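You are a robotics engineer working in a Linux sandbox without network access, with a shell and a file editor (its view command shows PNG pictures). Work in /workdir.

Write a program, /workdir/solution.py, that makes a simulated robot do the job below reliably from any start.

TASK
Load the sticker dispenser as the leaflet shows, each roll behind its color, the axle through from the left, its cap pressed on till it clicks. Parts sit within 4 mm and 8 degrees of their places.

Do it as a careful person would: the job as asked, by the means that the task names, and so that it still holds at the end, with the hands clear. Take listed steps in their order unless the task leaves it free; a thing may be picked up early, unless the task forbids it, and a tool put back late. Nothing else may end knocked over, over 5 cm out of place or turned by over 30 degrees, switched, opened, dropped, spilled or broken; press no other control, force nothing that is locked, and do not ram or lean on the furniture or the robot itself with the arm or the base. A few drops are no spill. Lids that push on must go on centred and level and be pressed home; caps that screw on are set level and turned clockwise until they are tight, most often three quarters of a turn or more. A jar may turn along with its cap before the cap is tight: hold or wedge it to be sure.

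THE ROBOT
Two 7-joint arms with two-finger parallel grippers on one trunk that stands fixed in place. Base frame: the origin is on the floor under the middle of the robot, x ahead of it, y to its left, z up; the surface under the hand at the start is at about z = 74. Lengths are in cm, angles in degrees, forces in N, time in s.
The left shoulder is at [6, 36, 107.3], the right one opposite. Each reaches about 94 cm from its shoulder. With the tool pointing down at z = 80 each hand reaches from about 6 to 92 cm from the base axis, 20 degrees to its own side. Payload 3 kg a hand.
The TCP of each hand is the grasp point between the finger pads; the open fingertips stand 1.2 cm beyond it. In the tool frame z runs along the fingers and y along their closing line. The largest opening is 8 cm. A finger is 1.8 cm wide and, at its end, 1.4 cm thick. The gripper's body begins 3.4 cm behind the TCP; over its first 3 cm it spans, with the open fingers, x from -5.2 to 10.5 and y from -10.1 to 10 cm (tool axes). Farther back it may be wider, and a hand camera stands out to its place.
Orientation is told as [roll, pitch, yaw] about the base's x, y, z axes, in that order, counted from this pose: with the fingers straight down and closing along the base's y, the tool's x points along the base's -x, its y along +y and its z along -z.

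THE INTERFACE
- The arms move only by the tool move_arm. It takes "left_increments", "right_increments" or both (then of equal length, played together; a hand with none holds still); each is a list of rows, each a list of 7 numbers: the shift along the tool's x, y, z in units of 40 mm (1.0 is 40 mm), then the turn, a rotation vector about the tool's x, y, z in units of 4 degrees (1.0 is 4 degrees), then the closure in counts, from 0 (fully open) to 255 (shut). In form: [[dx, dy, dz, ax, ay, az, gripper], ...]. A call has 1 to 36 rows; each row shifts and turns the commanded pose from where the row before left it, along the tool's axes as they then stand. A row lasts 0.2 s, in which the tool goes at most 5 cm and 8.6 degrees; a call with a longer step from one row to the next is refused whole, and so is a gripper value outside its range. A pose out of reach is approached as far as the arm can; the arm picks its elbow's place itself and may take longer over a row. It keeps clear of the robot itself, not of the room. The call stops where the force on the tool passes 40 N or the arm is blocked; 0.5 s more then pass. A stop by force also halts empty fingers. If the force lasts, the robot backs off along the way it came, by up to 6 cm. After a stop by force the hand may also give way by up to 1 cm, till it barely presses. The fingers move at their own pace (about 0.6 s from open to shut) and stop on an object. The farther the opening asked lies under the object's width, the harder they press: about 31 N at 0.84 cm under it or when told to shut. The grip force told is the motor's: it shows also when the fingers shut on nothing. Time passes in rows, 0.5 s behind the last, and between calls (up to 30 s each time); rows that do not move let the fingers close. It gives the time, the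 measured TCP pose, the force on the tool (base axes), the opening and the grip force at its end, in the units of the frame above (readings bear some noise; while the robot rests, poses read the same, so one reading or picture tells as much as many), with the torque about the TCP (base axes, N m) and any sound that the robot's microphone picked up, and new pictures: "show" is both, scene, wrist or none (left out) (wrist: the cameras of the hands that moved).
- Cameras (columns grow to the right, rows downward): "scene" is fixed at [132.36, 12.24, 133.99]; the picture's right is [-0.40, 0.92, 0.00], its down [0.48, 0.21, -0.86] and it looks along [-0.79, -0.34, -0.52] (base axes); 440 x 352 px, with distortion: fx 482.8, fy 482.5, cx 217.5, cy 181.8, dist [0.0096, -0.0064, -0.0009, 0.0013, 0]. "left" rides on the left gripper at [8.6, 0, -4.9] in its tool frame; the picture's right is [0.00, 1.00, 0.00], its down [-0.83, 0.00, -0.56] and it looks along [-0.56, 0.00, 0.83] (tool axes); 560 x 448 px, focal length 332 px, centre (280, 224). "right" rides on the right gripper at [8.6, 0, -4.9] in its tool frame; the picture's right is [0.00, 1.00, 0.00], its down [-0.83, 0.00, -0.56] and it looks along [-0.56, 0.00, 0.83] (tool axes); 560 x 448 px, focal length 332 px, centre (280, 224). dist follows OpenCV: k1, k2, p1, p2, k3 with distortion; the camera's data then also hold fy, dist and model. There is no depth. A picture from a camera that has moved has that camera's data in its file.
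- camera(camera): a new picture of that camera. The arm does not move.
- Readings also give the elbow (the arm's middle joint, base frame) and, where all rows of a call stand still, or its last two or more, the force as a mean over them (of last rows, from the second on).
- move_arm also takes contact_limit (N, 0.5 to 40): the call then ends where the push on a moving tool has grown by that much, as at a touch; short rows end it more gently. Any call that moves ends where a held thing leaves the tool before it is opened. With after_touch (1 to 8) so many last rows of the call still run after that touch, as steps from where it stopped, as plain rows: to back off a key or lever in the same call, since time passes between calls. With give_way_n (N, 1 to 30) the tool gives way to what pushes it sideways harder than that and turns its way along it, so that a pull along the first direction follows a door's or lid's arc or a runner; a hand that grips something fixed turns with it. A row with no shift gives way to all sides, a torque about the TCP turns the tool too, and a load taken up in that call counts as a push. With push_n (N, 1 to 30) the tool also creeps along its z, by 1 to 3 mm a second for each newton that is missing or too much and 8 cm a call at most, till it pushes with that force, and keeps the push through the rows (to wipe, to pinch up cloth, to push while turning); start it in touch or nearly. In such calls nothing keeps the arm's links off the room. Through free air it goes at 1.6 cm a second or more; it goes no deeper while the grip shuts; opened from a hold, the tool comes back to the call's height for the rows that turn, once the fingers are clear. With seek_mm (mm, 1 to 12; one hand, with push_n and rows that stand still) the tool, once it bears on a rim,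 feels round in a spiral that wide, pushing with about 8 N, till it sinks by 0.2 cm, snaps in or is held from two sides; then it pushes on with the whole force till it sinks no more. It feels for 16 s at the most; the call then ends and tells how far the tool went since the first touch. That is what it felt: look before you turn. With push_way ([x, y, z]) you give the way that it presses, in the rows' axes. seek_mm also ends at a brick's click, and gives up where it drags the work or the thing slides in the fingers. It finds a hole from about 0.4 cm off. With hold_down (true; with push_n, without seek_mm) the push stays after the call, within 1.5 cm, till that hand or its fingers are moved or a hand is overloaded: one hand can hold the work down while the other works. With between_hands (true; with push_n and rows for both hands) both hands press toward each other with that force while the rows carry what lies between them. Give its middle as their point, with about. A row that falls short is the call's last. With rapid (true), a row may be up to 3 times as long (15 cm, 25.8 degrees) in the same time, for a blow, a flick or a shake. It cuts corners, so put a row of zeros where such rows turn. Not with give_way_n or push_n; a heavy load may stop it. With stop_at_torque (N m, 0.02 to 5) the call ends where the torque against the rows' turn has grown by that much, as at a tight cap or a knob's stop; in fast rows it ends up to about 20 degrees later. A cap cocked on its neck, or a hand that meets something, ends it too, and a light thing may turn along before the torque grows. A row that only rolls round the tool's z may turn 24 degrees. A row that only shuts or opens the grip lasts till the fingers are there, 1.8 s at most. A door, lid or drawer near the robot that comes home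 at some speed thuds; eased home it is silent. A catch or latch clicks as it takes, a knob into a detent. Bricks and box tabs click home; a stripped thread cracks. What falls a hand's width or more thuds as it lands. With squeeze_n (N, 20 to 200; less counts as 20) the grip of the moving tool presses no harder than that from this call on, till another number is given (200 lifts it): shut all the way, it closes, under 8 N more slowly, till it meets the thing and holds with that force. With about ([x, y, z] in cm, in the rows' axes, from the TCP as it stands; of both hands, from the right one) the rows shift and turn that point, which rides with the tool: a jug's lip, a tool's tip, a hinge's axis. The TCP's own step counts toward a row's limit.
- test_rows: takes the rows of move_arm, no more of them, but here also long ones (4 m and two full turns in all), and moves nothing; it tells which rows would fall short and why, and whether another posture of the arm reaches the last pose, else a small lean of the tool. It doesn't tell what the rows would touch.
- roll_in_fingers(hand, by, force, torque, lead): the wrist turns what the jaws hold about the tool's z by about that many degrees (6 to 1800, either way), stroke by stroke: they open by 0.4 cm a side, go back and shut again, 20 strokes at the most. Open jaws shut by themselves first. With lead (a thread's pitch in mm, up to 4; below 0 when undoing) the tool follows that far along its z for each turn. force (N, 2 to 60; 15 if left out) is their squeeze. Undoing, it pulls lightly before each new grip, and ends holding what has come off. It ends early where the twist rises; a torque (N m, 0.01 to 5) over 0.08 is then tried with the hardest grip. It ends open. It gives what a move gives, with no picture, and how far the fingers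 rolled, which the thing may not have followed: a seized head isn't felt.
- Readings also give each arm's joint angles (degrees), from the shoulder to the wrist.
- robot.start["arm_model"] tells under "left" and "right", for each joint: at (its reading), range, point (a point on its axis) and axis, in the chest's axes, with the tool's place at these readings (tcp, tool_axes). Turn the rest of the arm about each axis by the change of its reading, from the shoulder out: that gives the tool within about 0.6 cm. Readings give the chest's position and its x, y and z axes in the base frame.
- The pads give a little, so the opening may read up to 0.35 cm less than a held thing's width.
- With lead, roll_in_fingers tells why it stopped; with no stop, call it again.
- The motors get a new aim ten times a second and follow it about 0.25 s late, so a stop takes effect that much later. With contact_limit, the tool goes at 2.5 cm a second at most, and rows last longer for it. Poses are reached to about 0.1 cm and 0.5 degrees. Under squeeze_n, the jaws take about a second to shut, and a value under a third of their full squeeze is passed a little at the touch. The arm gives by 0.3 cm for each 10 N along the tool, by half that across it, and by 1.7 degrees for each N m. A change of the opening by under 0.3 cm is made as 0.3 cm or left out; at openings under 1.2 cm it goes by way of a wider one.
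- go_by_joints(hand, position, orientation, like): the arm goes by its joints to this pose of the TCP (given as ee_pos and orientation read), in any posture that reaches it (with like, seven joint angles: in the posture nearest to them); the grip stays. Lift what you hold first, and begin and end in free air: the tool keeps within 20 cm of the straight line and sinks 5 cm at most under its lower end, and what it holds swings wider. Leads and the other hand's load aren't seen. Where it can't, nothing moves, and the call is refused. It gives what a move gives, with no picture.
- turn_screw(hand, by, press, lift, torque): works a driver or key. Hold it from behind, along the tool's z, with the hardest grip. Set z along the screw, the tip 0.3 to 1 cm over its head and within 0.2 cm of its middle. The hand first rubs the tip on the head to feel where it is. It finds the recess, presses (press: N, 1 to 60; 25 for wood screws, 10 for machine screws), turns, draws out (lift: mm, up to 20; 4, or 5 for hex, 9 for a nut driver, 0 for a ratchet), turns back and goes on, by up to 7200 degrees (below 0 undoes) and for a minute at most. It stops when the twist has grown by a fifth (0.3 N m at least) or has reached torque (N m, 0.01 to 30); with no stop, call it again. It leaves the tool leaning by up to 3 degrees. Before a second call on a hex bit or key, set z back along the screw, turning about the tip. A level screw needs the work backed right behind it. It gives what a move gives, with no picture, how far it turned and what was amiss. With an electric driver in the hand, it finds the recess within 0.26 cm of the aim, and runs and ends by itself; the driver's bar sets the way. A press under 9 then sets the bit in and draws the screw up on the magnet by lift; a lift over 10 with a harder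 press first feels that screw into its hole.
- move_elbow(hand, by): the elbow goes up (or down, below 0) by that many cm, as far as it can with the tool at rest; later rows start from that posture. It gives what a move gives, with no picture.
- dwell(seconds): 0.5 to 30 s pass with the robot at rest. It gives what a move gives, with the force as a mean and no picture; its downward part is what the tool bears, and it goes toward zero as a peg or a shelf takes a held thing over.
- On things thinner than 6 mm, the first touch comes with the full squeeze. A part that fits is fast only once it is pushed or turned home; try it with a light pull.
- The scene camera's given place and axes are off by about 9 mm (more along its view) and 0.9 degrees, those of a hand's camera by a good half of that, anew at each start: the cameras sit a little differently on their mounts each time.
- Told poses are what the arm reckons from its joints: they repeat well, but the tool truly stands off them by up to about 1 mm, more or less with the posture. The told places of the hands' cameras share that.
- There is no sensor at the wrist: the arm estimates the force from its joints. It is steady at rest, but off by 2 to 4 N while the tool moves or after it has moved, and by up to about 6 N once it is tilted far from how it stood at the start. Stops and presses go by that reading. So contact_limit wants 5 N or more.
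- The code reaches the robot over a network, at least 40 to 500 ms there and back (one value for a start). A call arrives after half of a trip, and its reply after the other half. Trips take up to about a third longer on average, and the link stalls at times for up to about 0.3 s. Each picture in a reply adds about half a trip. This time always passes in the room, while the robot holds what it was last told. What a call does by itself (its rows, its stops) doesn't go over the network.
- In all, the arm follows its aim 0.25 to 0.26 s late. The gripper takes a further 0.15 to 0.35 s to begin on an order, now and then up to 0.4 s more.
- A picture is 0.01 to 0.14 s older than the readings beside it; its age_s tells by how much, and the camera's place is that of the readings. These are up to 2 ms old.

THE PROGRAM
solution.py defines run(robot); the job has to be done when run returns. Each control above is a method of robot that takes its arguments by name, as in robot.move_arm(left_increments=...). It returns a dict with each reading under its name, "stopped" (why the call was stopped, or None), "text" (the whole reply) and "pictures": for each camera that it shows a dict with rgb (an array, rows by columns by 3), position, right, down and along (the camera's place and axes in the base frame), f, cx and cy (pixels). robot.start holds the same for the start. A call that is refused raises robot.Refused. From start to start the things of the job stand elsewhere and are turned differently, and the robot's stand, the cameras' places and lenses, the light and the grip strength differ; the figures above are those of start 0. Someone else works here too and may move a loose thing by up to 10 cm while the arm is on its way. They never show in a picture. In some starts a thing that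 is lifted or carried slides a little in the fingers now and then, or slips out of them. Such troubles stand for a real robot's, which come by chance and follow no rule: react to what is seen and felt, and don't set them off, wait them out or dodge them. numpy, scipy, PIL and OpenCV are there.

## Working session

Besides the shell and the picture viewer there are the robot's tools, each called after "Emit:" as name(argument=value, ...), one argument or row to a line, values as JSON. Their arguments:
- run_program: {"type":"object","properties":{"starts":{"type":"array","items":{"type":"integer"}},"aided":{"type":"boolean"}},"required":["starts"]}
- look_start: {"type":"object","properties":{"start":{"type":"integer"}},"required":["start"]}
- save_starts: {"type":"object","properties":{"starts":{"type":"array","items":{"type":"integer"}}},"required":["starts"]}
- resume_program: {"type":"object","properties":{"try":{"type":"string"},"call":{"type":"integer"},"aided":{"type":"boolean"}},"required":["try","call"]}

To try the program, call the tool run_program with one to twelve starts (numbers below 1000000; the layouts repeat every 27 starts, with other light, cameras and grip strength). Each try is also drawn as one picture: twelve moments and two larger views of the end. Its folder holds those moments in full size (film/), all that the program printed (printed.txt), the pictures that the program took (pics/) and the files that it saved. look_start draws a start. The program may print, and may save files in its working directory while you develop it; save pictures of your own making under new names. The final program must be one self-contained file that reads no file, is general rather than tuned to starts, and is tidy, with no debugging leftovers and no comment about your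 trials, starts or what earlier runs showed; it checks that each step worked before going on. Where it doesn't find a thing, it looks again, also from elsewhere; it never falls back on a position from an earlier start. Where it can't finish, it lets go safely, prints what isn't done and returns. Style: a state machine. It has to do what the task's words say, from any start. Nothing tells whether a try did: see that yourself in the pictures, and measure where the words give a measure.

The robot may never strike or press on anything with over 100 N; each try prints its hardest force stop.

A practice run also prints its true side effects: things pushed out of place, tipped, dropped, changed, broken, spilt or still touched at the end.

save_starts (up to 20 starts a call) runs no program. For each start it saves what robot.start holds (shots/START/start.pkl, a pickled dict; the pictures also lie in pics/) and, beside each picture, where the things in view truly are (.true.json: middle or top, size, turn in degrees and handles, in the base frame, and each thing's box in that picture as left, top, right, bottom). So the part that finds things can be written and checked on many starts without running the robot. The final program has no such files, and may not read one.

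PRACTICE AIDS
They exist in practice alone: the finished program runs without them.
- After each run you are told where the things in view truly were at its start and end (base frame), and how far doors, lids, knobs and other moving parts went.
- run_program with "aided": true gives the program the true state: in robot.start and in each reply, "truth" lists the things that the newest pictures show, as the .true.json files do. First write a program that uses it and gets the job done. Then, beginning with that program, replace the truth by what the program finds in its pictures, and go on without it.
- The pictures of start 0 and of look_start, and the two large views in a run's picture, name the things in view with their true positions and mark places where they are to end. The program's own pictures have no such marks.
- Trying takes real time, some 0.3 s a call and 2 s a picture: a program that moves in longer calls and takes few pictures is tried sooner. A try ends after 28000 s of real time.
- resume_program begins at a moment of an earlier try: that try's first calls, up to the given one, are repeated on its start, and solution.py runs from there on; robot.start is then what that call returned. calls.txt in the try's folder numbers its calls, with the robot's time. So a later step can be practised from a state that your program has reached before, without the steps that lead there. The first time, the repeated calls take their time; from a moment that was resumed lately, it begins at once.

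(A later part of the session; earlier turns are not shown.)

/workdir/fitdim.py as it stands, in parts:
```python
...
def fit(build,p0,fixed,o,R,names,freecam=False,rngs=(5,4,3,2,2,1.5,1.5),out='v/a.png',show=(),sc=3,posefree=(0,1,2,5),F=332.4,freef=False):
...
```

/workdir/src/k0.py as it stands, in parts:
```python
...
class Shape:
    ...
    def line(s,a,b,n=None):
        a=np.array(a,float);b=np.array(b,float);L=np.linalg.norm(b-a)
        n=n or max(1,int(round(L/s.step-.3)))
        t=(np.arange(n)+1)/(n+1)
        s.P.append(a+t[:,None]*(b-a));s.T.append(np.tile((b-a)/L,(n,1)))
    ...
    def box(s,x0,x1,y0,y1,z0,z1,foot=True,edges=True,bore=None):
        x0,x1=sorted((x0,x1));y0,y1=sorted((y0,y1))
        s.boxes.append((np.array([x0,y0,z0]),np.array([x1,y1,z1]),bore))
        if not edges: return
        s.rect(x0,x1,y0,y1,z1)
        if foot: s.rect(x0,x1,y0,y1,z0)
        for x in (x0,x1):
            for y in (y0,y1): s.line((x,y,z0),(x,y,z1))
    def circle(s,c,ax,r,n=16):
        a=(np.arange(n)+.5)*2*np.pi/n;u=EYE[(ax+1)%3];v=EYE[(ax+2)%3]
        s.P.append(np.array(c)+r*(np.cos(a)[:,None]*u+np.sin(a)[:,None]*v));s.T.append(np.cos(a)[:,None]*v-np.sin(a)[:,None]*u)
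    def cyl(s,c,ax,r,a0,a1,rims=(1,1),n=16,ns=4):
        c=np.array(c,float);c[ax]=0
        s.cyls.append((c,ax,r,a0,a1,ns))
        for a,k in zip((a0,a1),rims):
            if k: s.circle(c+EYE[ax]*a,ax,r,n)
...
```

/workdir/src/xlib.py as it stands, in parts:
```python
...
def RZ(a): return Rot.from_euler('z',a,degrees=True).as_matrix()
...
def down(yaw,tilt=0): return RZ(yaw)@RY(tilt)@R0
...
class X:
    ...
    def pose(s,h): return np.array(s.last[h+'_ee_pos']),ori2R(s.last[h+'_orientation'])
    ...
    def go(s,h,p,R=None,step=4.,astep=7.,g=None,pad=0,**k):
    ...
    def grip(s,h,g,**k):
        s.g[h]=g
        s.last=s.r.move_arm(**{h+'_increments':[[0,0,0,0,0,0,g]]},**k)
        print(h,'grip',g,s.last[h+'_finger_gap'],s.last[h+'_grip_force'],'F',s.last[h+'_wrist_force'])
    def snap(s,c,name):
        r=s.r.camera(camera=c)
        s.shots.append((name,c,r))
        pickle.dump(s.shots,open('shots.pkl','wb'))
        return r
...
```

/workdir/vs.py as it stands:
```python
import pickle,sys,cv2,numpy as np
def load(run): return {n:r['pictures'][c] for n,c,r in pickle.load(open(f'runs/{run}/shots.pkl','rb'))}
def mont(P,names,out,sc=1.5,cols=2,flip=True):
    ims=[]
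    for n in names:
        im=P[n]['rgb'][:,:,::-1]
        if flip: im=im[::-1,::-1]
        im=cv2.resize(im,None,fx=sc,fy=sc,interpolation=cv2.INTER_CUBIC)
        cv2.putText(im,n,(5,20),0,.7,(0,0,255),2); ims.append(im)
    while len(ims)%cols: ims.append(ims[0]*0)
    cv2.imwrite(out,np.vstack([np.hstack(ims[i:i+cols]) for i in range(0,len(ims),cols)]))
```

View /workdir/v/a.png

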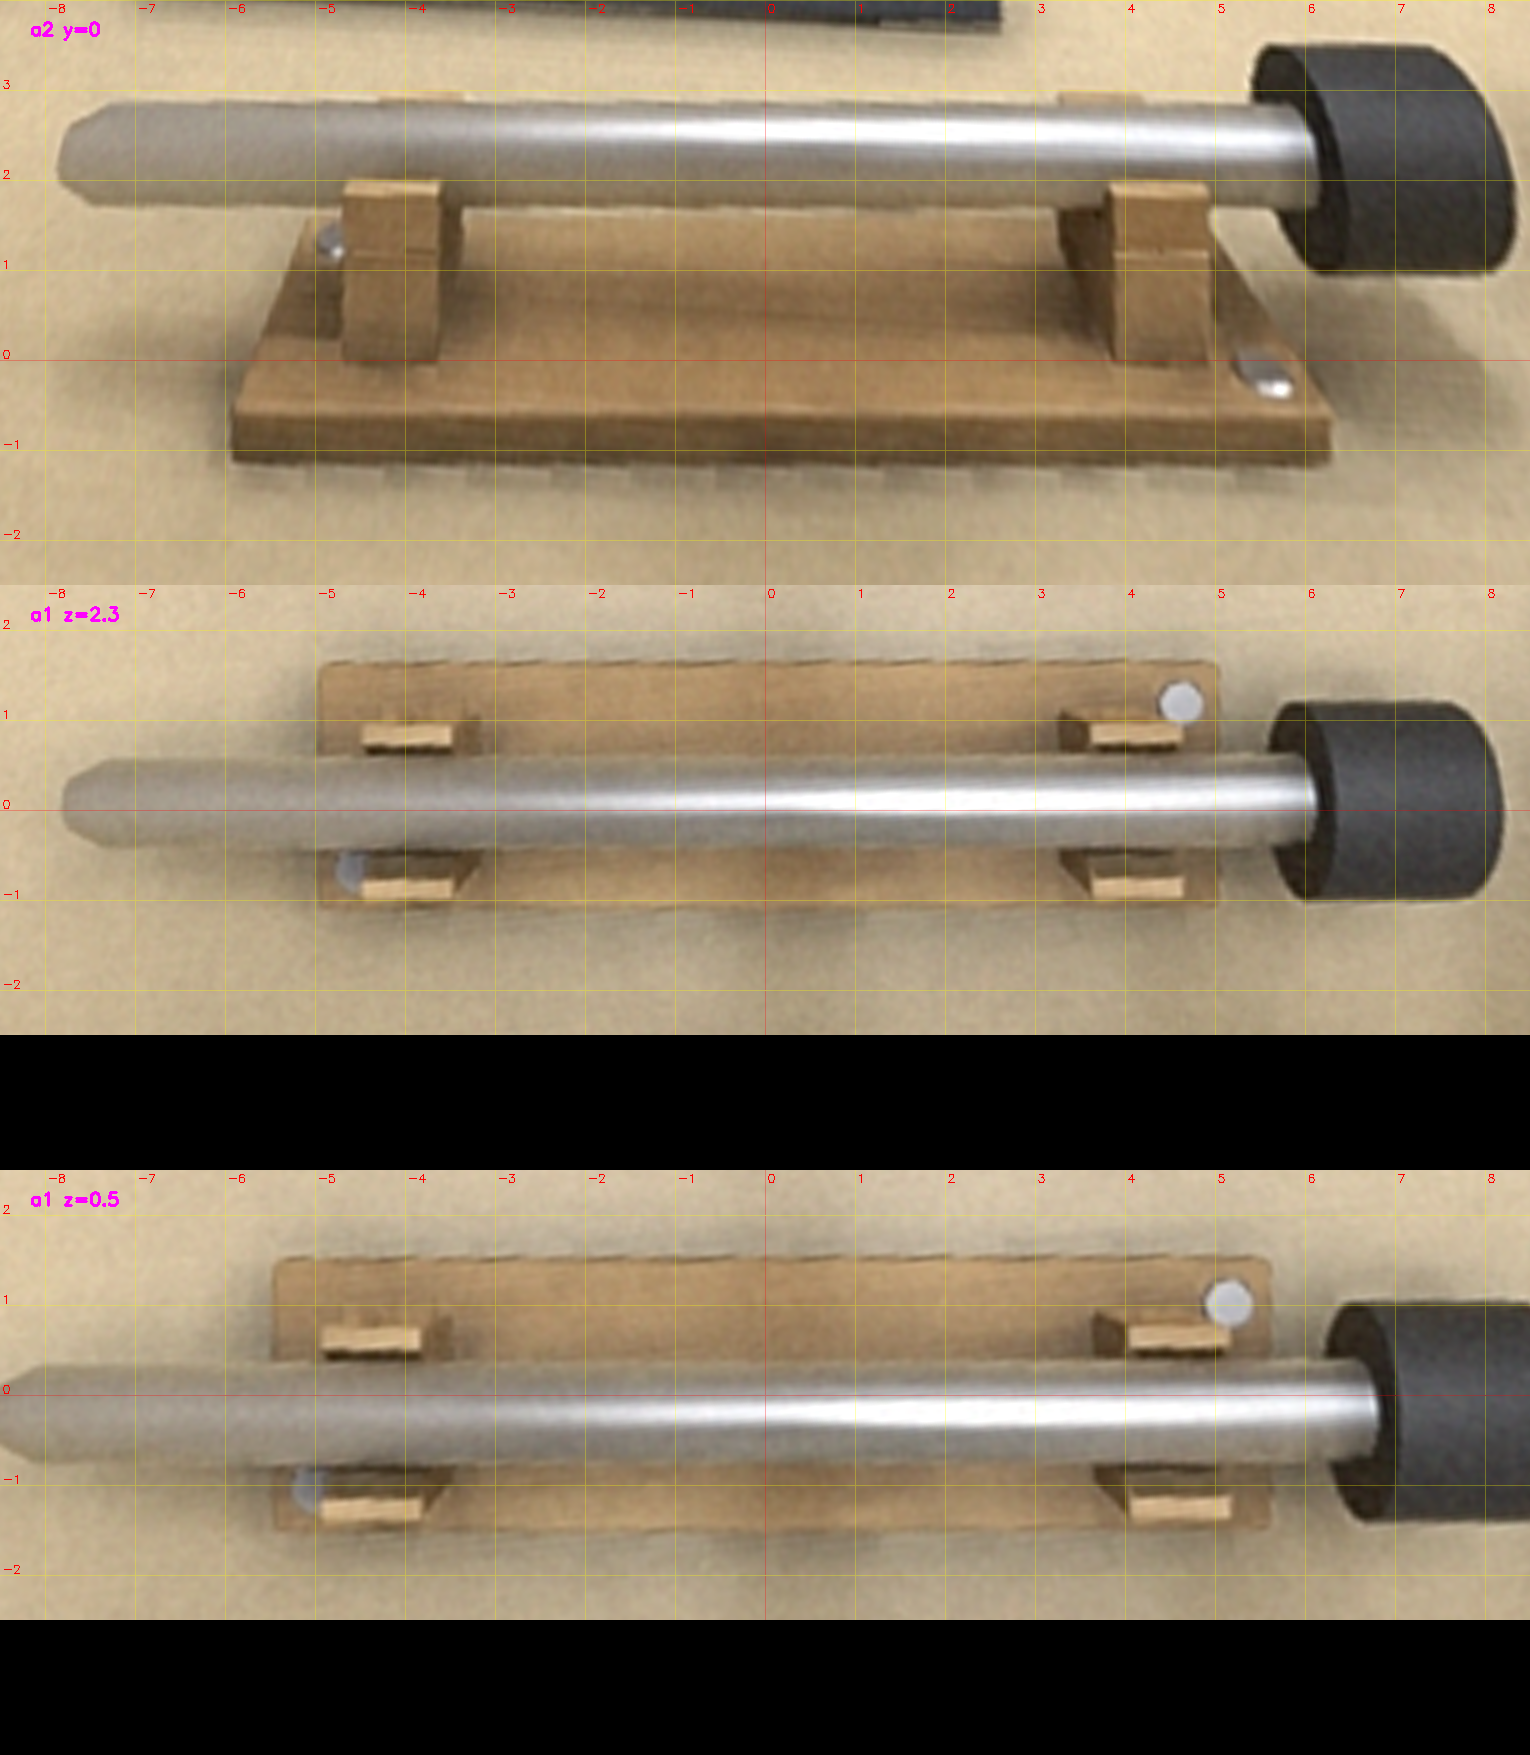

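View /workdir/v/b.png

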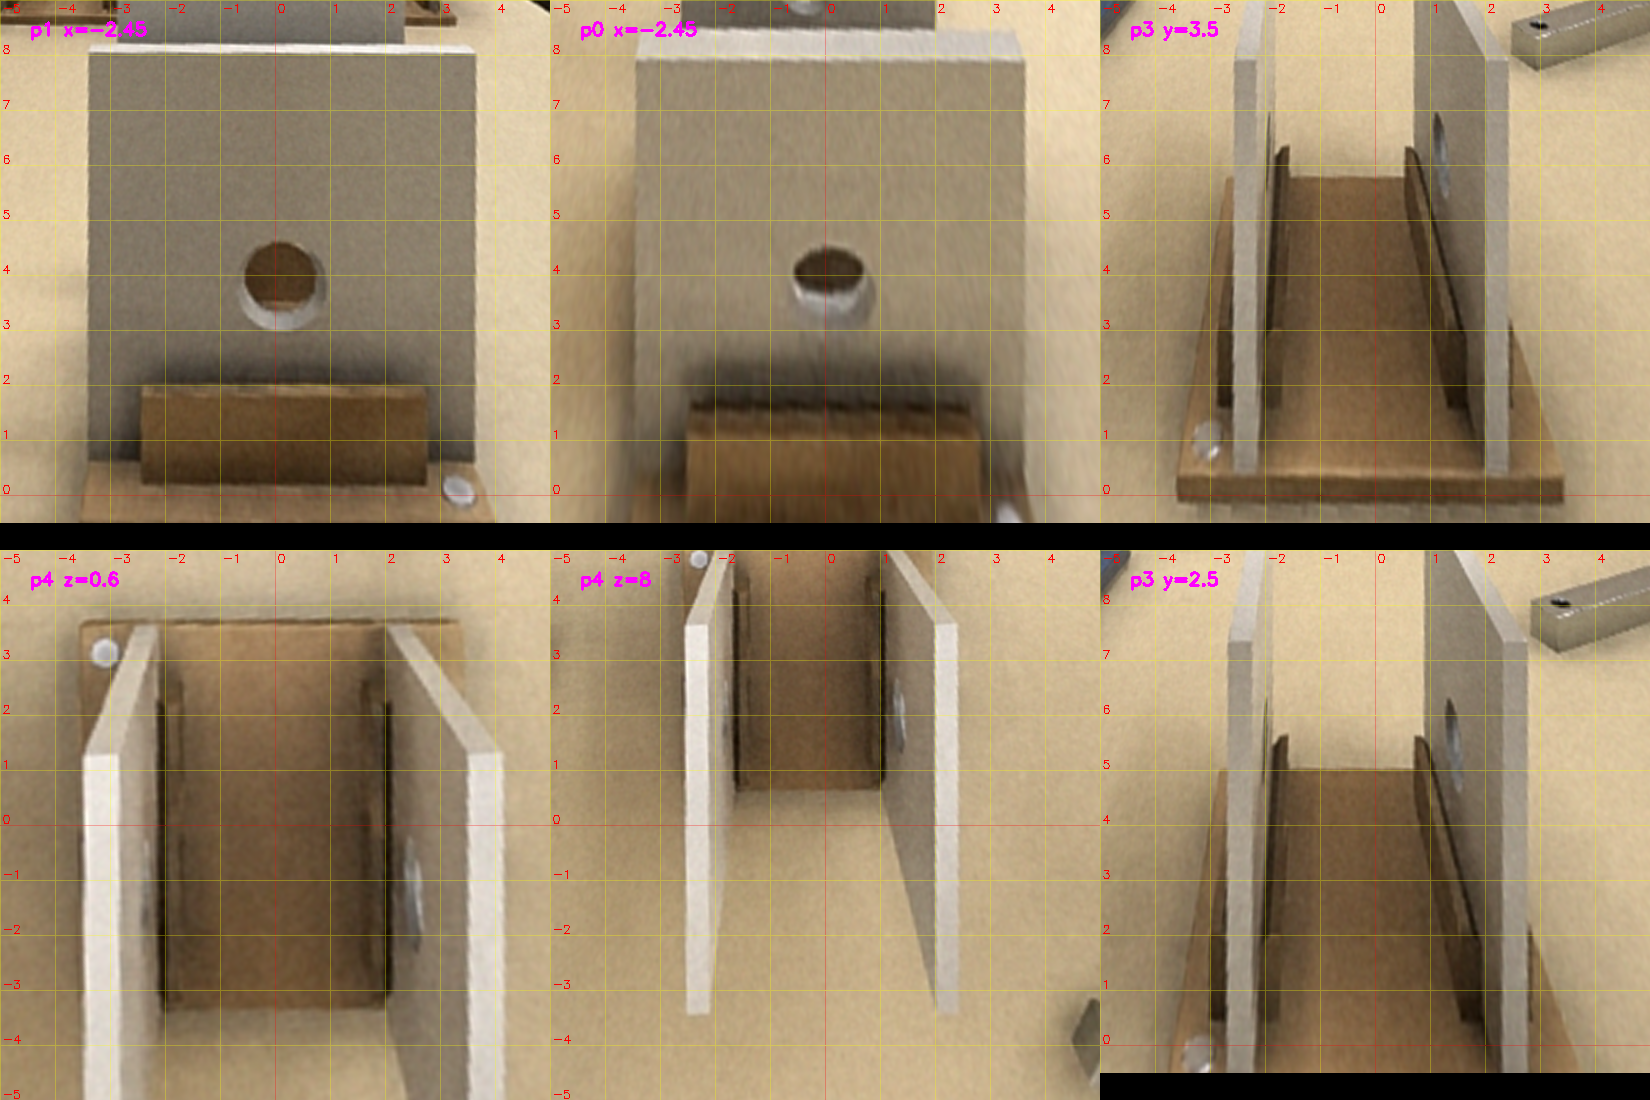

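View /workdir/v/c.png

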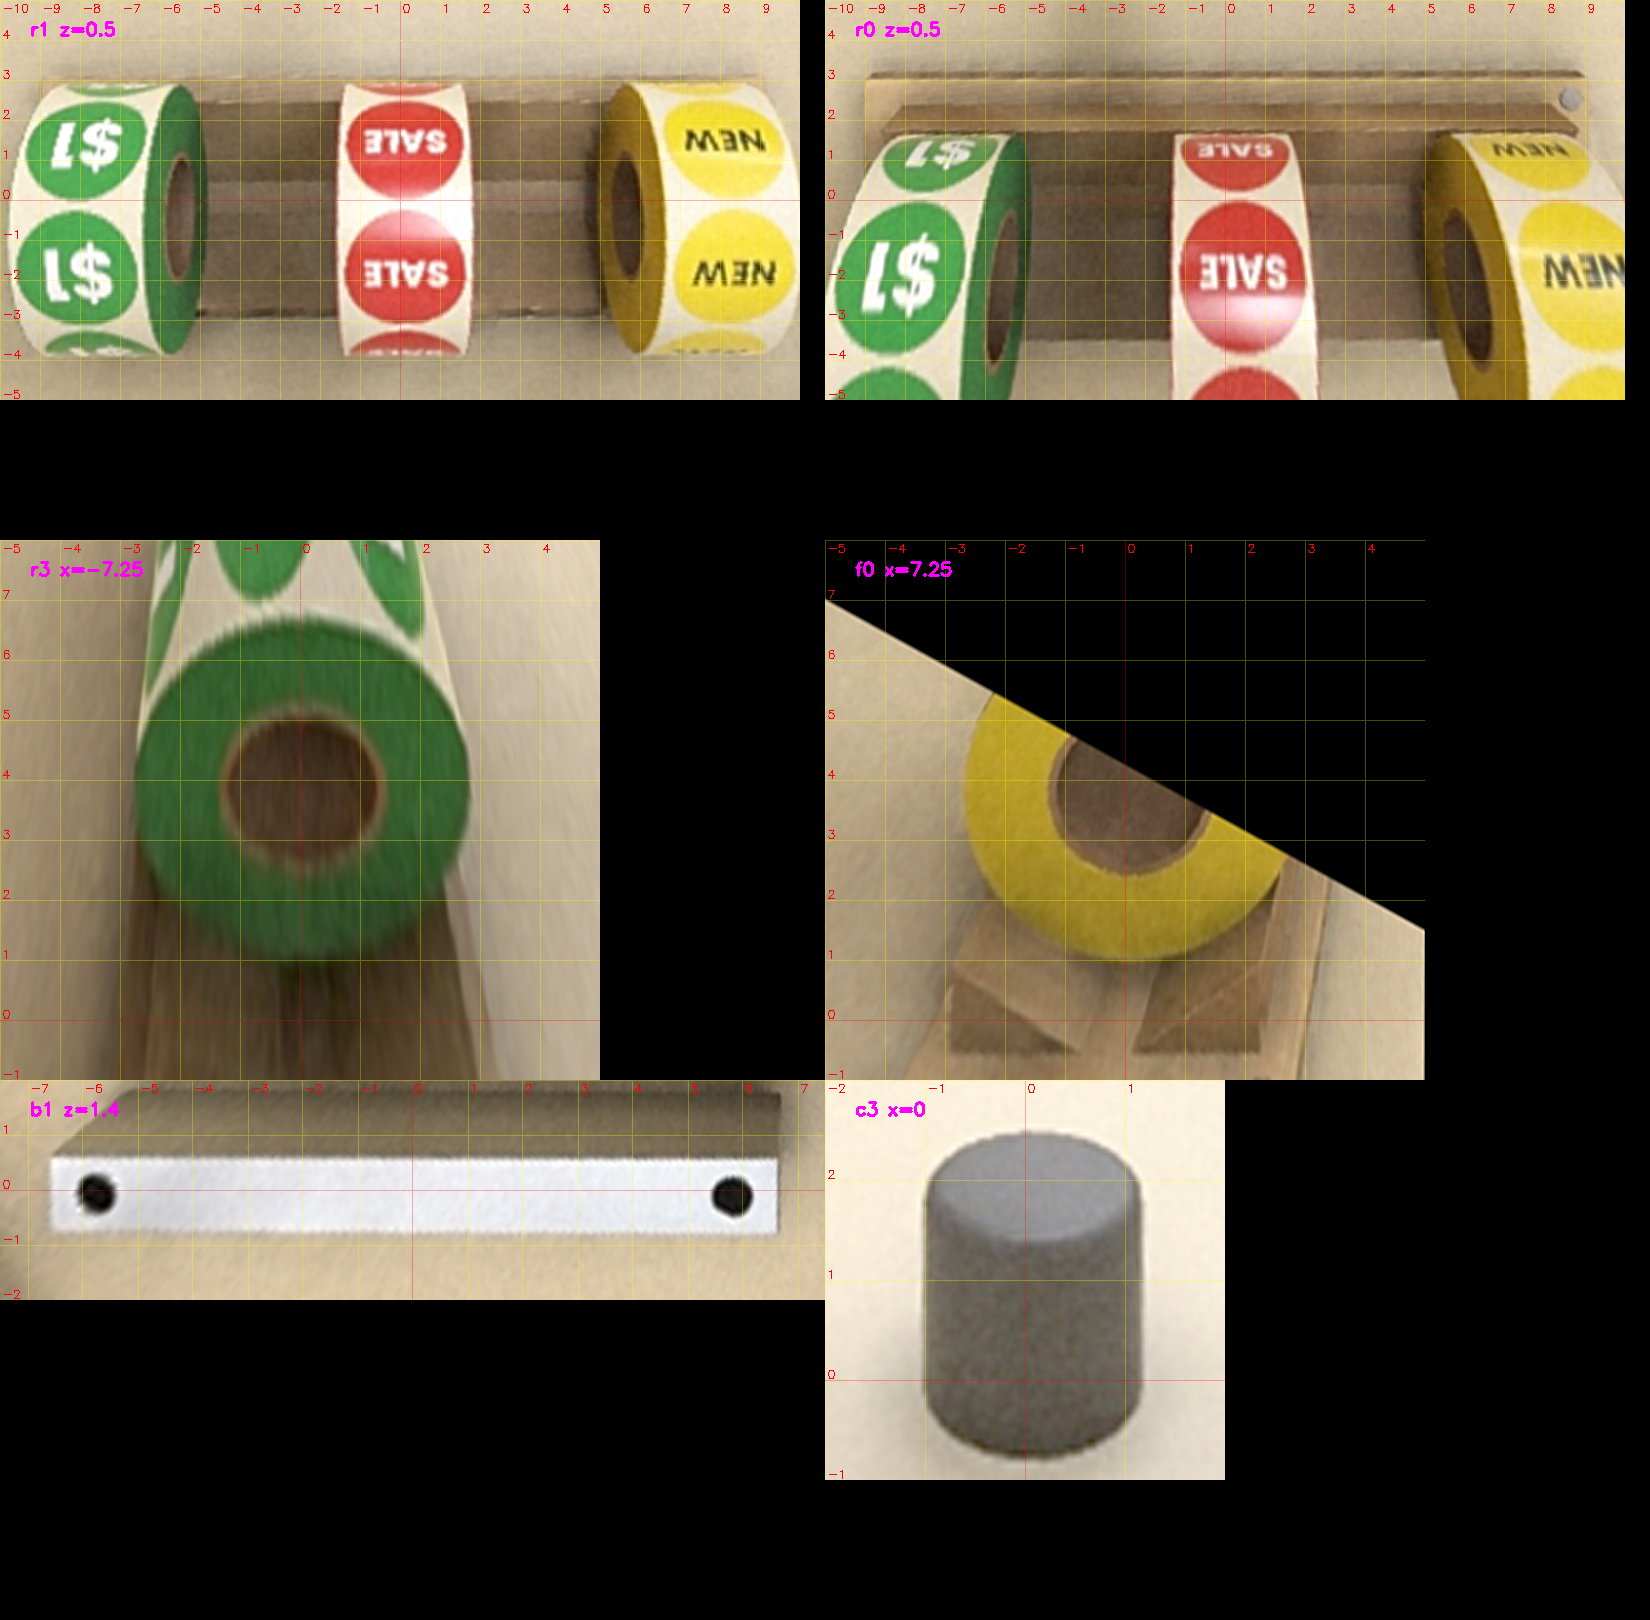

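```bash
cd /workdir; cat > f3.py <<'E'
from fitdim import *
def axle(g):
    s=Shape()
    s.cyl((0,0,g['z']),0,g['r'],g['t']+g['tl'],g['h0'],rims=(0,1),ns=24)
    s.circle((g['t'],0,g['z']),0,g['tr'],10);s.cyls.append((np.array([0,0,g['z']]),0,g['tr'],g['t'],g['t']+1,0))
    s.cyl((0,0,g['z']),0,g['hr'],g['h0'],g['h1'],n=24)
    s.box(-g['L'],g['L'],-g['W'],g['W'],0,g['h'])
    return s
p,o,R,_=fit(axle,dict(z=2.3,r=.5,t=-7.7,tl=.5,tr=.25,h0=5.8,h1=7.6,hr=1.1,L=5.5,W=1.5,h=.55),['tl'],[60.7,-13.7,73.95],RZ(-5.8),[f'a{i}' for i in range(8)]+['axle','axle2'],freecam=True,show=['a0','a2','a4','a6'],out='v/a.png',posefree=(0,1,5))
def plates(g):
    s=Shape()
    for x in (g['x0'],g['x1']):
        s.box(x-g['t'],x+g['t'],-g['w'],g['w'],g['h'],g['H'],foot=False,bore=(0,g['hz'],g['hr']))
        for sg in (-1,1):
            s.circle((x+sg*g['t'],0,g['hz']),0,g['hr'])
            s.box(x+sg*.25,x+sg*g['ro'],-g['rl'],g['rl'],g['h'],g['rz'],foot=False)
    s.box(-g['L'],g['L'],-g['W'],g['W'],0,g['h'])
    return s
p,o,R,_=fit(plates,dict(x0=-2.25,x1=2.25,t=.2,w=3.5,h=.6,H=8,hz=3.8,hr=.78,ro=.55,rl=2.5,rz=2.,L=3.5,W=3.5),[],[75.6,-15.8,73.95],RZ(-5.8),[f'p{i}' for i in range(7)]+['plates','plates2'],freecam=True,show=['p0','p2','p4','p5'],out='v/b.png',posefree=(0,1,5))
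def rolls(g):
    s=Shape()
    for x in (g['x0'],g['x1'],g['x2']):
        s.cyl((0,0,g['z']),0,g['r'],x-g['w'],x+g['w'],n=40,ns=5)
        for sg in (-1,1): s.circle((x+sg*g['w'],0,g['z']),0,g['c'],20)
    s.box(-g['L'],g['L'],-g['W'],g['W'],0,g['h'])
    for sg in (-1,1):
        s.line((-8.5,sg*g['vy'],g['vz']),(8.5,sg*g['vy'],g['vz']));s.box(-8.5,8.5,sg*2.1,sg*2.3,.5,1.7,edges=False)
    return s
p,o,R,_=fit(rolls,dict(x0=-6,x1=0,x2=6,z=3.75,r=2.8,w=1.25,c=1.35,L=9,W=3,h=.55,vy=2.4,vz=1.9),[],[38,-20.1,73.95],RZ(-5.8),[f'r{i}' for i in range(7)]+['rolls'],freecam=True,show=['r0','r2','r3','r5'],out='v/c.png',posefree=(0,1,5),sc=2.5)
def bar(g):
    s=Shape();s.box(-g['L'],g['L'],-g['W'],g['W'],0,g['h'])
    for sg in (-1,1): s.circle((sg*g['x'],0,g['h']),2,g['r'],12)
    return s
fit(bar,dict(L=6.6,W=.7,h=1.4,x=5.8,r=.36),[],[88,-30.3,73.95],RZ(149),['b0','b1','b2','bar'],freecam=True,posefree=(0,1,5))
def cap(g):
    s=Shape();s.cyl((0,0,0),2,g['r'],0,g['h'],n=24)
    return s
fit(cap,dict(r=1.1,h=2),[],[55.7,-3.2,73.95],RZ(0),['c0','c1','c2','c3','c4','cap'],freecam=False,posefree=(0,1,2))
E
python3 f3.py; python3 -c "
from vs import *
P=load('004_start0')
ims=[]
for n,(a,b) in [('g0',(20,180)),('g160',(140,300)),('g192',(260,420)),('g255',(200,360))]:
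    im=P[n]['rgb'][310:448,a:b,::-1]
    ims.append(cv2.resize((255*(im/255.)**.55).astype(np.uint8),None,fx=5,fy=5,interpolation=cv2.INTER_CUBIC))
cv2.imwrite('v/d.png',np.vstack([np.hstack(ims[:2]),np.hstack(ims[2:])]))
"
```

```text
res 0.22630568682958813 o [ 60.8  -13.36  73.95] [-0.   -0.   -5.63] F 332.40000000003164
{'z': 2.206, 'r': 0.506, 't': -7.733, 'tl': 0.5, 'tr': 0.314, 'h0': 5.857, 'h1': 7.561, 'hr': 1.075, 'L': 5.511, 'W': 1.482, 'h': 0.497}
res 0.1275936662524125 o [ 75.61 -15.71  73.95] [-0.   -0.   -5.64] F 332.40000000004335
{'x0': -2.254, 'x1': 2.261, 't': 0.209, 'w': 3.51, 'h': 0.485, 'H': 7.983, 'hz': 3.754, 'hr': 0.817, 'ro': 0.406, 'rl': 2.533, 'rz': 1.907, 'L': 3.503, 'W': 3.503}
res 0.2389666566482538 o [ 38.02 -20.07  73.95] [ 0.   -0.   -5.68] F 332.4000000001191
{'x0': -6.045, 'x1': -0.012, 'x2': 6.008, 'z': 3.683, 'r': 2.811, 'w': 1.241, 'c': 1.39, 'L': 9.041, 'W': 3.003, 'h': 0.464, 'vy': 2.396, 'vz': 1.962}
res 0.13596257294399294 o [ 88.06 -30.18  73.95] [  0.    -0.   148.66] F 332.3999999999936
{'L': 6.635, 'W': 0.684, 'h': 1.39, 'x': 5.808, 'r': 0.336}
res 0.11446417213934576 o [55.73 -3.13 73.94] [ 0. -0.  0.] F 332.39999999995996
{'r': 1.09, 'h': 1.891}
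```

View /workdir/v/d.png

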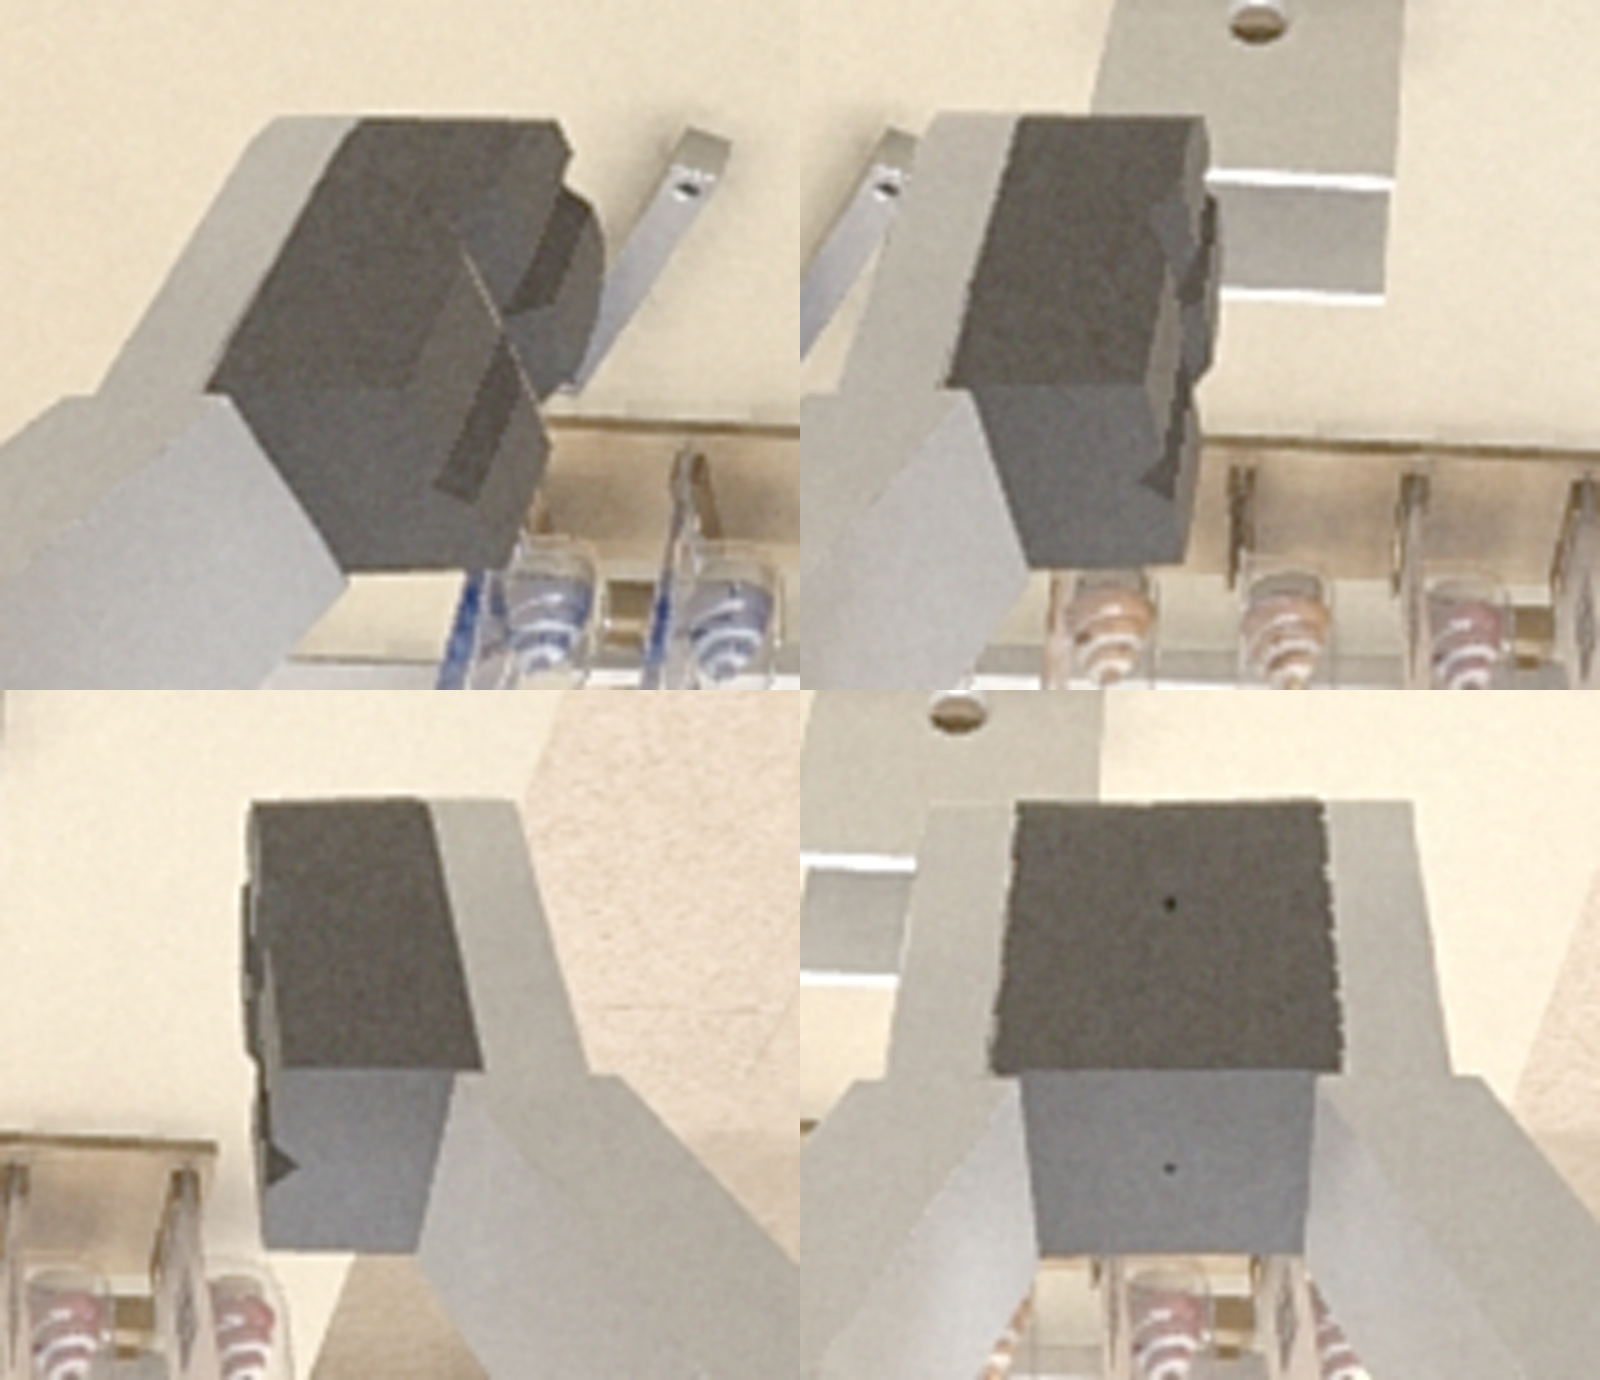

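```bash
cd /workdir; cat > src/e3.py <<'E'
def run(robot):
    x=X(robot)
    x.go('left',[45,35,110])
    h='right'
    tgt=np.array([55,-10,90.]);R=down(20,0)
    x.go(h,tgt,R)
    def rep(tag):
        q,Q=x.pose(h);print(tag,x.last['time_s'],np.round(q-tgt,2),np.round(np.degrees(Rot.from_matrix(Q@R.T).as_rotvec()),2),x.last[h+'_wrist_force'])
    rep('a')
    x.last=robot.move_arm(right_increments=[[0]*7]*3);rep('hold')
    x.last=robot.dwell(seconds=2);rep('dwell')
    for i in range(3):
        x.go(h,tgt,R);rep('corr')
    for d in ([.05,0,0],[.05,0,0],[.05,0,0],[-.05,0,0],[-.05,0,0],[0,.05,0],[0,.05,0],[0,-.05,0],[0,-.05,0],[0,0,.05],[0,0,.05],[0,0,-.05],[0,0,-.05],[0,0,-.05]):
        x.last=robot.move_arm(right_increments=[[*(R.T@np.array(d)/4),0,0,0,0]]);rep(str(d))
    for d in ([.2,0,0],[.2,0,0],[-.2,0,0],[-.2,0,0],[0,.2,0],[0,.2,0],[0,-.2,0],[0,-.2,0],[0,0,.2],[0,0,.2],[0,0,-.2],[0,0,-.2]):
        x.last=robot.move_arm(right_increments=[[0,0,0,*(R.T@np.array(d)/4),0]]);rep('rot'+str(d))
    # frame
    o=np.array([57.03,-26.4,74]);RF=RZ(179.5)
    Rg=down(89.5,0)
    c=o+RF@[0,1.0,0]
    x.go(h,c+[0,0,15],Rg,g=50)
    x.snap(h,'above')
    x.go(h,c+[0,0,2.9],Rg,step=2,contact_limit=8)
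    x.grip(h,255);x.snap(h,'held')
    print(robot.dwell(seconds=1)['text'])
    x.go(h,c+[0,0,7.9],Rg,step=1)
    x.snap(h,'lift');x.snap('scene','lifts')
    r=robot.dwell(seconds=1);print(r['text'],r['truth'])
    x.go(h,[43,-6,81.9],Rg,step=2)
    x.go(h,[43,-6,81.9],down(0,0),step=2)
    x.snap(h,'moved');x.snap('scene','moveds')
    x.go(h,[43,-6,76.5],down(0,0),step=1,contact_limit=6)
    print(x.last['text'])
    x.grip(h,40)
    x.go(h,[43,-6,90],down(0,0),step=2)
    print(x.snap(h,'end')['truth'])
E
cat src/xlib.py src/e3.py > solution.py
```

```text
(no output)
```

Emit:
run_program(
  starts=[0],
  aided=true,
)

```text
start 0: the program ran to its end; ended at 63 s after 51 calls; force stops 0; side effects: none; picture: runs/005_start0/film.png
truly, at the start (base frame, cm): dispenser frame middle [57.0, -26.4, 77.0], turned 179.0 degrees; green sticker roll middle [32.0, -19.5, 77.7], turned -41.0 degrees; yellow sticker roll middle [44.0, -20.7, 77.7], turned -41.0 degrees; red sticker roll middle [38.0, -20.1, 77.7], turned -40.0 degrees; spacer plate middle [77.9, -16.1, 78.3], turned 174.0 degrees; spacer plate middle [73.4, -15.6, 78.3], turned 174.0 degrees; dispenser axle middle [60.7, -13.7, 76.3], turned -96.0 degrees; guide bar middle [88.0, -30.3, 74.7], turned 149.0 degrees; axle cap middle [55.7, -3.2, 75.0], turned 83.0 degrees; leaflet middle [47.8, -45.4, 87.3], turned 178.0 degrees
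truly, at the end (base frame, cm): dispenser frame middle [57.0, -26.4, 77.0], turned 179.0 degrees; green sticker roll middle [32.0, -19.5, 77.7], turned -41.0 degrees; yellow sticker roll middle [44.0, -20.7, 77.7], turned -41.0 degrees; red sticker roll middle [38.0, -20.1, 77.7], turned -40.0 degrees; spacer plate middle [77.9, -16.1, 78.3], turned 174.0 degrees; spacer plate middle [73.4, -15.6, 78.3], turned 174.0 degrees; dispenser axle middle [60.7, -13.7, 76.3], turned -96.0 degrees; guide bar middle [88.0, -30.3, 74.7], turned 149.0 degrees; axle cap middle [55.7, -3.2, 75.0], turned 83.0 degrees; leaflet middle [47.8, -45.4, 87.3], turned 178.0 degrees
.1] None
right t 59.7 p [43.   -5.99 76.53] err [0.   0.01 0.03] 0.14 F [-0.4, -0.1, 1.5] M [-0.03, -0.02, -0.06] gap 0.0 24.2 J [34.5, 25.6, 3.6, 139.6, -5.8, 15.0, 43.2] None
time_s: 59.7
left_ee_pos: [45.02, 35.0, 110.0]
left_orientation: [0.0, 0.0, 0.1]
left_wrist_force: [0.0, -0.4, -2.2]
left_moment: [-0.22, 0.11, -0.03]
left_finger_gap: 8.01
left_grip_force: 0.1
left_joint angles: [7.7, -29.2, -5.5, 143.3, -3.0, 65.9, 4.1]
left_elbow: [-2.09, 37.9, 138.89]
right_ee_pos: [43.0, -5.99, 76.53]
right_orientation: [0.0, 0.1, 0.1]
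right_wrist_force: [-0.4, -0.1, 1.5]
right_moment: [-0.03, -0.02, -0.06]
right_finger_gap: 0.0
right_grip_force: 24.2
right_joint angles: [34.5, 25.6, 3.6, 139.6, -5.8, 15.0, 43.2]
right_elbow: [23.1, -23.59, 132.2]
right joints allow a turn about the tool's z of: [130.0, -290.0]
chest position: [-0.02, -0.0, 107.31]
chest axes: [[1.0, 0.0, 0.0], [0.0, 1.0, 0.0], [0.0, 0.0, 1.0]]
right grip 40 6.78 0.0 F [-0.4, 0.0, 1.4]
right t 63.2 p [42.97 -6.08 89.95] err [-0.03 -0.08 -0.05] 0.14 F [0.7, 2.1, 0.6] M [-0.1, -0.01, -0.27] gap 6.78 0.1 J [32.0, 4.6, 6.9, 142.0, -0.9, 33.5, 39.6] None
[{'name': 'dispenser frame', 'centre': [57.0, -26.4, 77.0], 'size': [15.0, 11.0, 6.0], 'yaw': 179.0, 'tilt': 0, 'foot_top_z': [74.0, 80.0]}, {'name': 'green sticker roll', 'centre': [32.0, -19.5, 77.7], 'size': [5.7, 5.7, 2.5], 'yaw': -41.0, 'tilt': 90, 'foot_top_z': [74.9, 80.6]}, {'name': 'yellow sticker roll', 'centre': [44.0, -20.7, 77.7], 'size': [5.7, 5.7, 2.5], 'yaw': -41.0, 'tilt': 90, 'foot_top_z': [74.9, 80.6]}, {'name': 'red sticker roll', 'centre': [38.0, -20.1, 77.7], 'size': [5.7, 5.7, 2.5], 'yaw': -40.0, 'tilt': 90, 'foot_top_z': [74.9, 80.6]}, {'name': 'spacer plate', 'centre': [77.9, -16.1, 78.3], 'size': [0.4, 7.0, 7.4], 'yaw': 174.0, 'tilt': 0, 'foot_top_z': [74.6, 82.0]}, {'name': 'spacer plate', 'centre': [73.4, -15.6, 78.3], 'size': [0.4, 7.0, 7.4], 'yaw': 174.0, 'tilt': 0, 'foot_top_z': [74.6, 82.0]}, {'name': 'dispenser axle', 'centre': [60.7, -13.7, 76.3], 'size': [2.2, 2.2, 15.3], 'yaw': -96.0, 'tilt': 90, 'foot_top_z': [75.0, 77.6]}, {'name': 'guide bar', 'centre': [88.0, -30.3, 74.7], 'size': [13.2, 1.4, 1.4], 'yaw': 149.0, 'tilt': 0, 'foot_top_z': [74.0, 75.4]}, {'name': 'axle cap', 'centre': [55.7, -3.2, 75.0], 'size': [2.2, 2.2, 2.0], 'yaw': 83.0, 'tilt': 0, 'foot_top_z':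 [74.0, 76.0]}, {'name': 'leaflet', 'centre': [47.8, -45.4, 87.3], 'size': [42.0, 19.3, 26.5], 'yaw': 178.0, 'tilt': 0, 'foot_top_z': [74.0, 100.5]}]
```

```bash
cd /workdir; cat runs/005_start0/printed.txt | cut -c1-250 | grep -v -e '^left_' -e chest | head -75; python3 -c "
from vs import *
P=load('005_start0')
mont(P,['above','held','lift','moved'],'v/a.png',sc=1,cols=2)
"
```

```text
left t 2.2 p [ 44.95  35.03 109.99] err [-0.05  0.03 -0.01] 0.25 F [-1.4, 0.7, 0.2] M [-0.12, -0.09, -0.08] gap 8.01 0.1 J [7.7, -29.5, -5.7, 143.5, -2.9, 65.7, 3.9] None
right t 5.2 p [ 54.97 -10.06  89.98] err [-0.03 -0.06 -0.02] 0.14 F [0.6, 1.1, 0.2] M [-0.03, -0.01, -0.12] gap 8.01 0.0 J [12.0, 15.9, 15.9, 126.2, -7.0, 38.7, 12.9] None
a 5.2 [-0.03 -0.06 -0.02] [-0.09 -0.03 -0.1 ] [0.6, 1.1, 0.2]
hold 7.2 [-0.03 -0.06 -0.03] [-0.09 -0.03 -0.1 ] [0.7, 1.0, 0.3]
dwell 9.9 [-0.03 -0.06 -0.03] [-0.09 -0.03 -0.1 ] [0.6, 1.0, 0.3]
right t 10.8 p [55.   -9.96 89.98] err [ 0.    0.04 -0.02] 0.14 F [0.0, -0.5, 0.4] M [0.14, -0.09, -0.16] gap 8.01 0.0 J [12.1, 16.0, 15.9, 126.0, -7.0, 38.8, 13.0] None
corr 10.8 [ 0.    0.04 -0.02] [-0.09 -0.03 -0.1 ] [0.0, -0.5, 0.4]
right t 11.6 p [55.01 -9.96 89.99] err [ 0.01  0.04 -0.01] 0.14 F [0.1, -0.4, 0.3] M [0.14, -0.07, -0.16] gap 8.01 0.0 J [12.1, 16.0, 15.9, 126.0, -7.0, 38.8, 13.0] None
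corr 11.6 [ 0.01  0.04 -0.01] [-0.09 -0.03 -0.1 ] [0.1, -0.4, 0.3]
right t 12.4 p [ 55.08 -10.03  90.13] err [ 0.08 -0.03  0.13] 0.64 F [-1.0, 1.0, -0.1] M [-0.04, -0.16, -0.17] gap 8.01 0.1 J [11.6, 15.8, 16.2, 126.1, -6.3, 38.8, 11.7] None
corr 12.4 [ 0.08 -0.03  0.13] [0.47 0.17 0.4 ] [-1.0, 1.0, -0.1]
[0.05, 0, 0] 13.3 [ 0.08 -0.04  0.12] [0.38 0.14 0.4 ] [-1.0, 1.1, 0.0]
[0.05, 0, 0] 14.1 [ 0.16 -0.01  0.09] [0.38 0.14 0.4 ] [-0.6, 0.8, 0.7]
[0.05, 0, 0] 15.0 [ 0.15 -0.01  0.1 ] [0.38 0.14 0.4 ] [-0.6, 0.6, 1.0]
[-0.05, 0, 0] 15.8 [ 0.15 -0.01  0.1 ] [0.38 0.14 0.4 ] [-0.5, 0.8, 0.9]
[-0.05, 0, 0] 16.6 [ 0.08 -0.04  0.11] [0.38 0.14 0.4 ] [-0.5, 1.1, 0.8]
[0, 0.05, 0] 17.4 [ 0.08 -0.04  0.1 ] [0.38 0.14 0.4 ] [-0.5, 1.2, 0.8]
[0, 0.05, 0] 18.4 [0.13 0.09 0.08] [0.38 0.14 0.4 ] [-0.9, 0.2, 1.0]
[0, -0.05, 0] 19.2 [0.13 0.08 0.1 ] [0.38 0.14 0.4 ] [-0.8, 0.1, 0.9]
[0, -0.05, 0] 20.1 [ 0.05 -0.05  0.12] [0.38 0.14 0.4 ] [-0.8, 0.9, 1.0]
[0, 0, 0.05] 20.9 [ 0.05 -0.05  0.11] [0.38 0.14 0.4 ] [-0.8, 0.9, 1.0]
[0, 0, 0.05] 21.8 [ 0.05 -0.05  0.11] [0.38 0.14 0.4 ] [-0.7, 0.9, 1.1]
[0, 0, -0.05] 22.6 [ 0.05 -0.05  0.11] [0.38 0.14 0.4 ] [-0.7, 0.9, 1.0]
[0, 0, -0.05] 23.5 [ 0.05 -0.05  0.11] [0.38 0.14 0.4 ] [-0.7, 1.0, 1.1]
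[0, 0, -0.05] 24.3 [ 0.04 -0.06 -0.01] [0.38 0.14 0.4 ] [-1.0, 1.6, 1.4]
rot[0.2, 0, 0] 25.1 [ 0.05 -0.05  0.  ] [0.38 0.14 0.4 ] [-1.0, 1.5, 1.4]
rot[0.2, 0, 0] 26.0 [ 0.05 -0.06  0.  ] [0.38 0.14 0.4 ] [-1.0, 1.5, 1.4]
rot[-0.2, 0, 0] 26.8 [ 0.05 -0.06  0.  ] [0.38 0.14 0.4 ] [-1.1, 1.5, 1.3]
rot[-0.2, 0, 0] 27.6 [ 0.05 -0.05  0.  ] [0.38 0.14 0.4 ] [-0.9, 1.4, 1.3]
rot[0, 0.2, 0] 28.5 [ 0.05 -0.05  0.  ] [0.38 0.14 0.4 ] [-1.0, 1.5, 1.4]
rot[0, 0.2, 0] 29.3 [ 0.06 -0.04 -0.01] [0.2  0.61 0.4 ] [-0.7, 1.6, 1.3]
rot[0, -0.2, 0] 30.2 [ 0.06 -0.05  0.  ] [0.2  0.61 0.4 ] [-0.8, 1.7, 1.3]
rot[0, -0.2, 0] 31.1 [ 0.05 -0.06  0.02] [0.38 0.14 0.4 ] [-0.2, 1.0, 0.6]
rot[0, 0, 0.2] 31.9 [ 0.05 -0.05  0.  ] [0.38 0.14 0.4 ] [-0.1, 0.9, 0.6]
rot[0, 0, 0.2] 32.8 [ 0.05 -0.05  0.  ] [0.38 0.14 0.4 ] [0.0, 0.9, 0.5]
rot[0, 0, -0.2] 33.6 [ 0.05 -0.05  0.  ] [0.38 0.14 0.4 ] [-0.2, 0.9, 0.5]
rot[0, 0, -0.2] 34.6 [ 0.05 -0.05  0.  ] [0.38 0.14 0.4 ] [-0.2, 0.9, 0.5]
right t 37.3 p [ 56.98 -27.38  89.05] err [-0.04  0.02  0.05] 0.3 F [-0.1, 3.3, 0.7] M [-0.09, -0.11, -0.12] gap 6.39 0.0 J [-9.8, 12.0, 19.0, 134.1, -7.1, 34.6, -75.1] None
right t 43.0 p [ 57.05 -27.37  78.13] err [0.03 0.03 1.23] 0.41 F [-3.3, 0.4, 3.0] M [-0.05, -0.35, -0.2] gap 6.36 0.0 J [-5.2, 27.6, 12.7, 132.2, -16.4, 21.2, -68.0] stopped in row 7 (right hand): the force on the tool changed by as much as was aske
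right grip 255 0.0 24.2 F [-1.1, 1.2, 0.6]
time_s: 46.5
right_ee_pos: [57.0, -27.43, 78.07]
right_orientation: [0.0, 0.2, 89.4]
right_wrist_force: [-1.1, 1.3, 0.6]
right_mean force: [-1.02, 1.24, 0.59]
right_moment: [-0.09, -0.21, -0.23]
right_finger_gap: 0.0
right_grip_force: 24.3
right_joint angles: [-5.2, 27.7, 12.7, 132.0, -16.4, 21.8, -68.1]
right_elbow: [27.88, -36.22, 131.51]
right t 48.0 p [ 57.05 -27.4   81.91] err [ 0.03 -0.    0.01] 0.22 F [1.6, 1.4, 0.3] M [-0.03, 0.15, -0.14] gap 0.0 24.5 J [-7.7, 22.1, 15.7, 133.3, -13.1, 26.0, -70.6] None
time_s: 50.0
right_ee_pos: [57.07, -27.39, 81.89]
right_orientation: [0.0, -0.1, 89.4]
right_wrist_force: [1.8, 1.2, 0.8]
right_mean force: [1.83, 1.28, 0.72]
right_moment: [-0.03, 0.17, -0.14]
right_finger_gap: 0.0
right_grip_force: 24.4
right_joint angles: [-7.6, 22.1, 15.7, 133.3, -13.2, 25.9, -70.6]
right_elbow: [25.4, -36.3, 133.6]
right t 53.3 p [42.97 -5.97 81.89] err [-0.03  0.03 -0.01] 0.1 F [1.2, 0.4, 1.3] M [0.04, 0.09, -0.06] gap 0.0 24.0 J [15.6, 18.0, 20.9, 141.2, -16.7, 22.6, -38.3] None
right t 56.5 p [42.93 -5.94 81.88] err [-0.07  0.06 -0.02] 0.14 F [-1.4, -0.4, 1.1] M [0.03, -0.06, -0.15] gap 0.0 24.5 J [33.2, 16.7, 5.3, 141.6, -4.0, 21.8, 42.1] None
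right t 59.7 p [43.   -5.99 76.53] err [0.   0.01 0.03] 0.14 F [-0.4, -0.1, 1.5] M [-0.03, -0.02, -0.06] gap 0.0 24.2 J [34.5, 25.6, 3.6, 139.6, -5.8, 15.0, 43.2] None
time_s: 59.7
right_ee_pos: [43.0, -5.99, 76.53]
right_orientation: [0.0, 0.1, 0.1]
right_wrist_force: [-0.4, -0.1, 1.5]
right_moment: [-0.03, -0.02, -0.06]
right_finger_gap: 0.0
right_grip_force: 24.2
right_joint angles: [34.5, 25.6, 3.6, 139.6, -5.8, 15.0, 43.2]
right_elbow: [23.1, -23.59, 132.2]
right joints allow a turn about the tool's z of: [130.0, -290.0]
right grip 40 6.78 0.0 F [-0.4, 0.0, 1.4]
```

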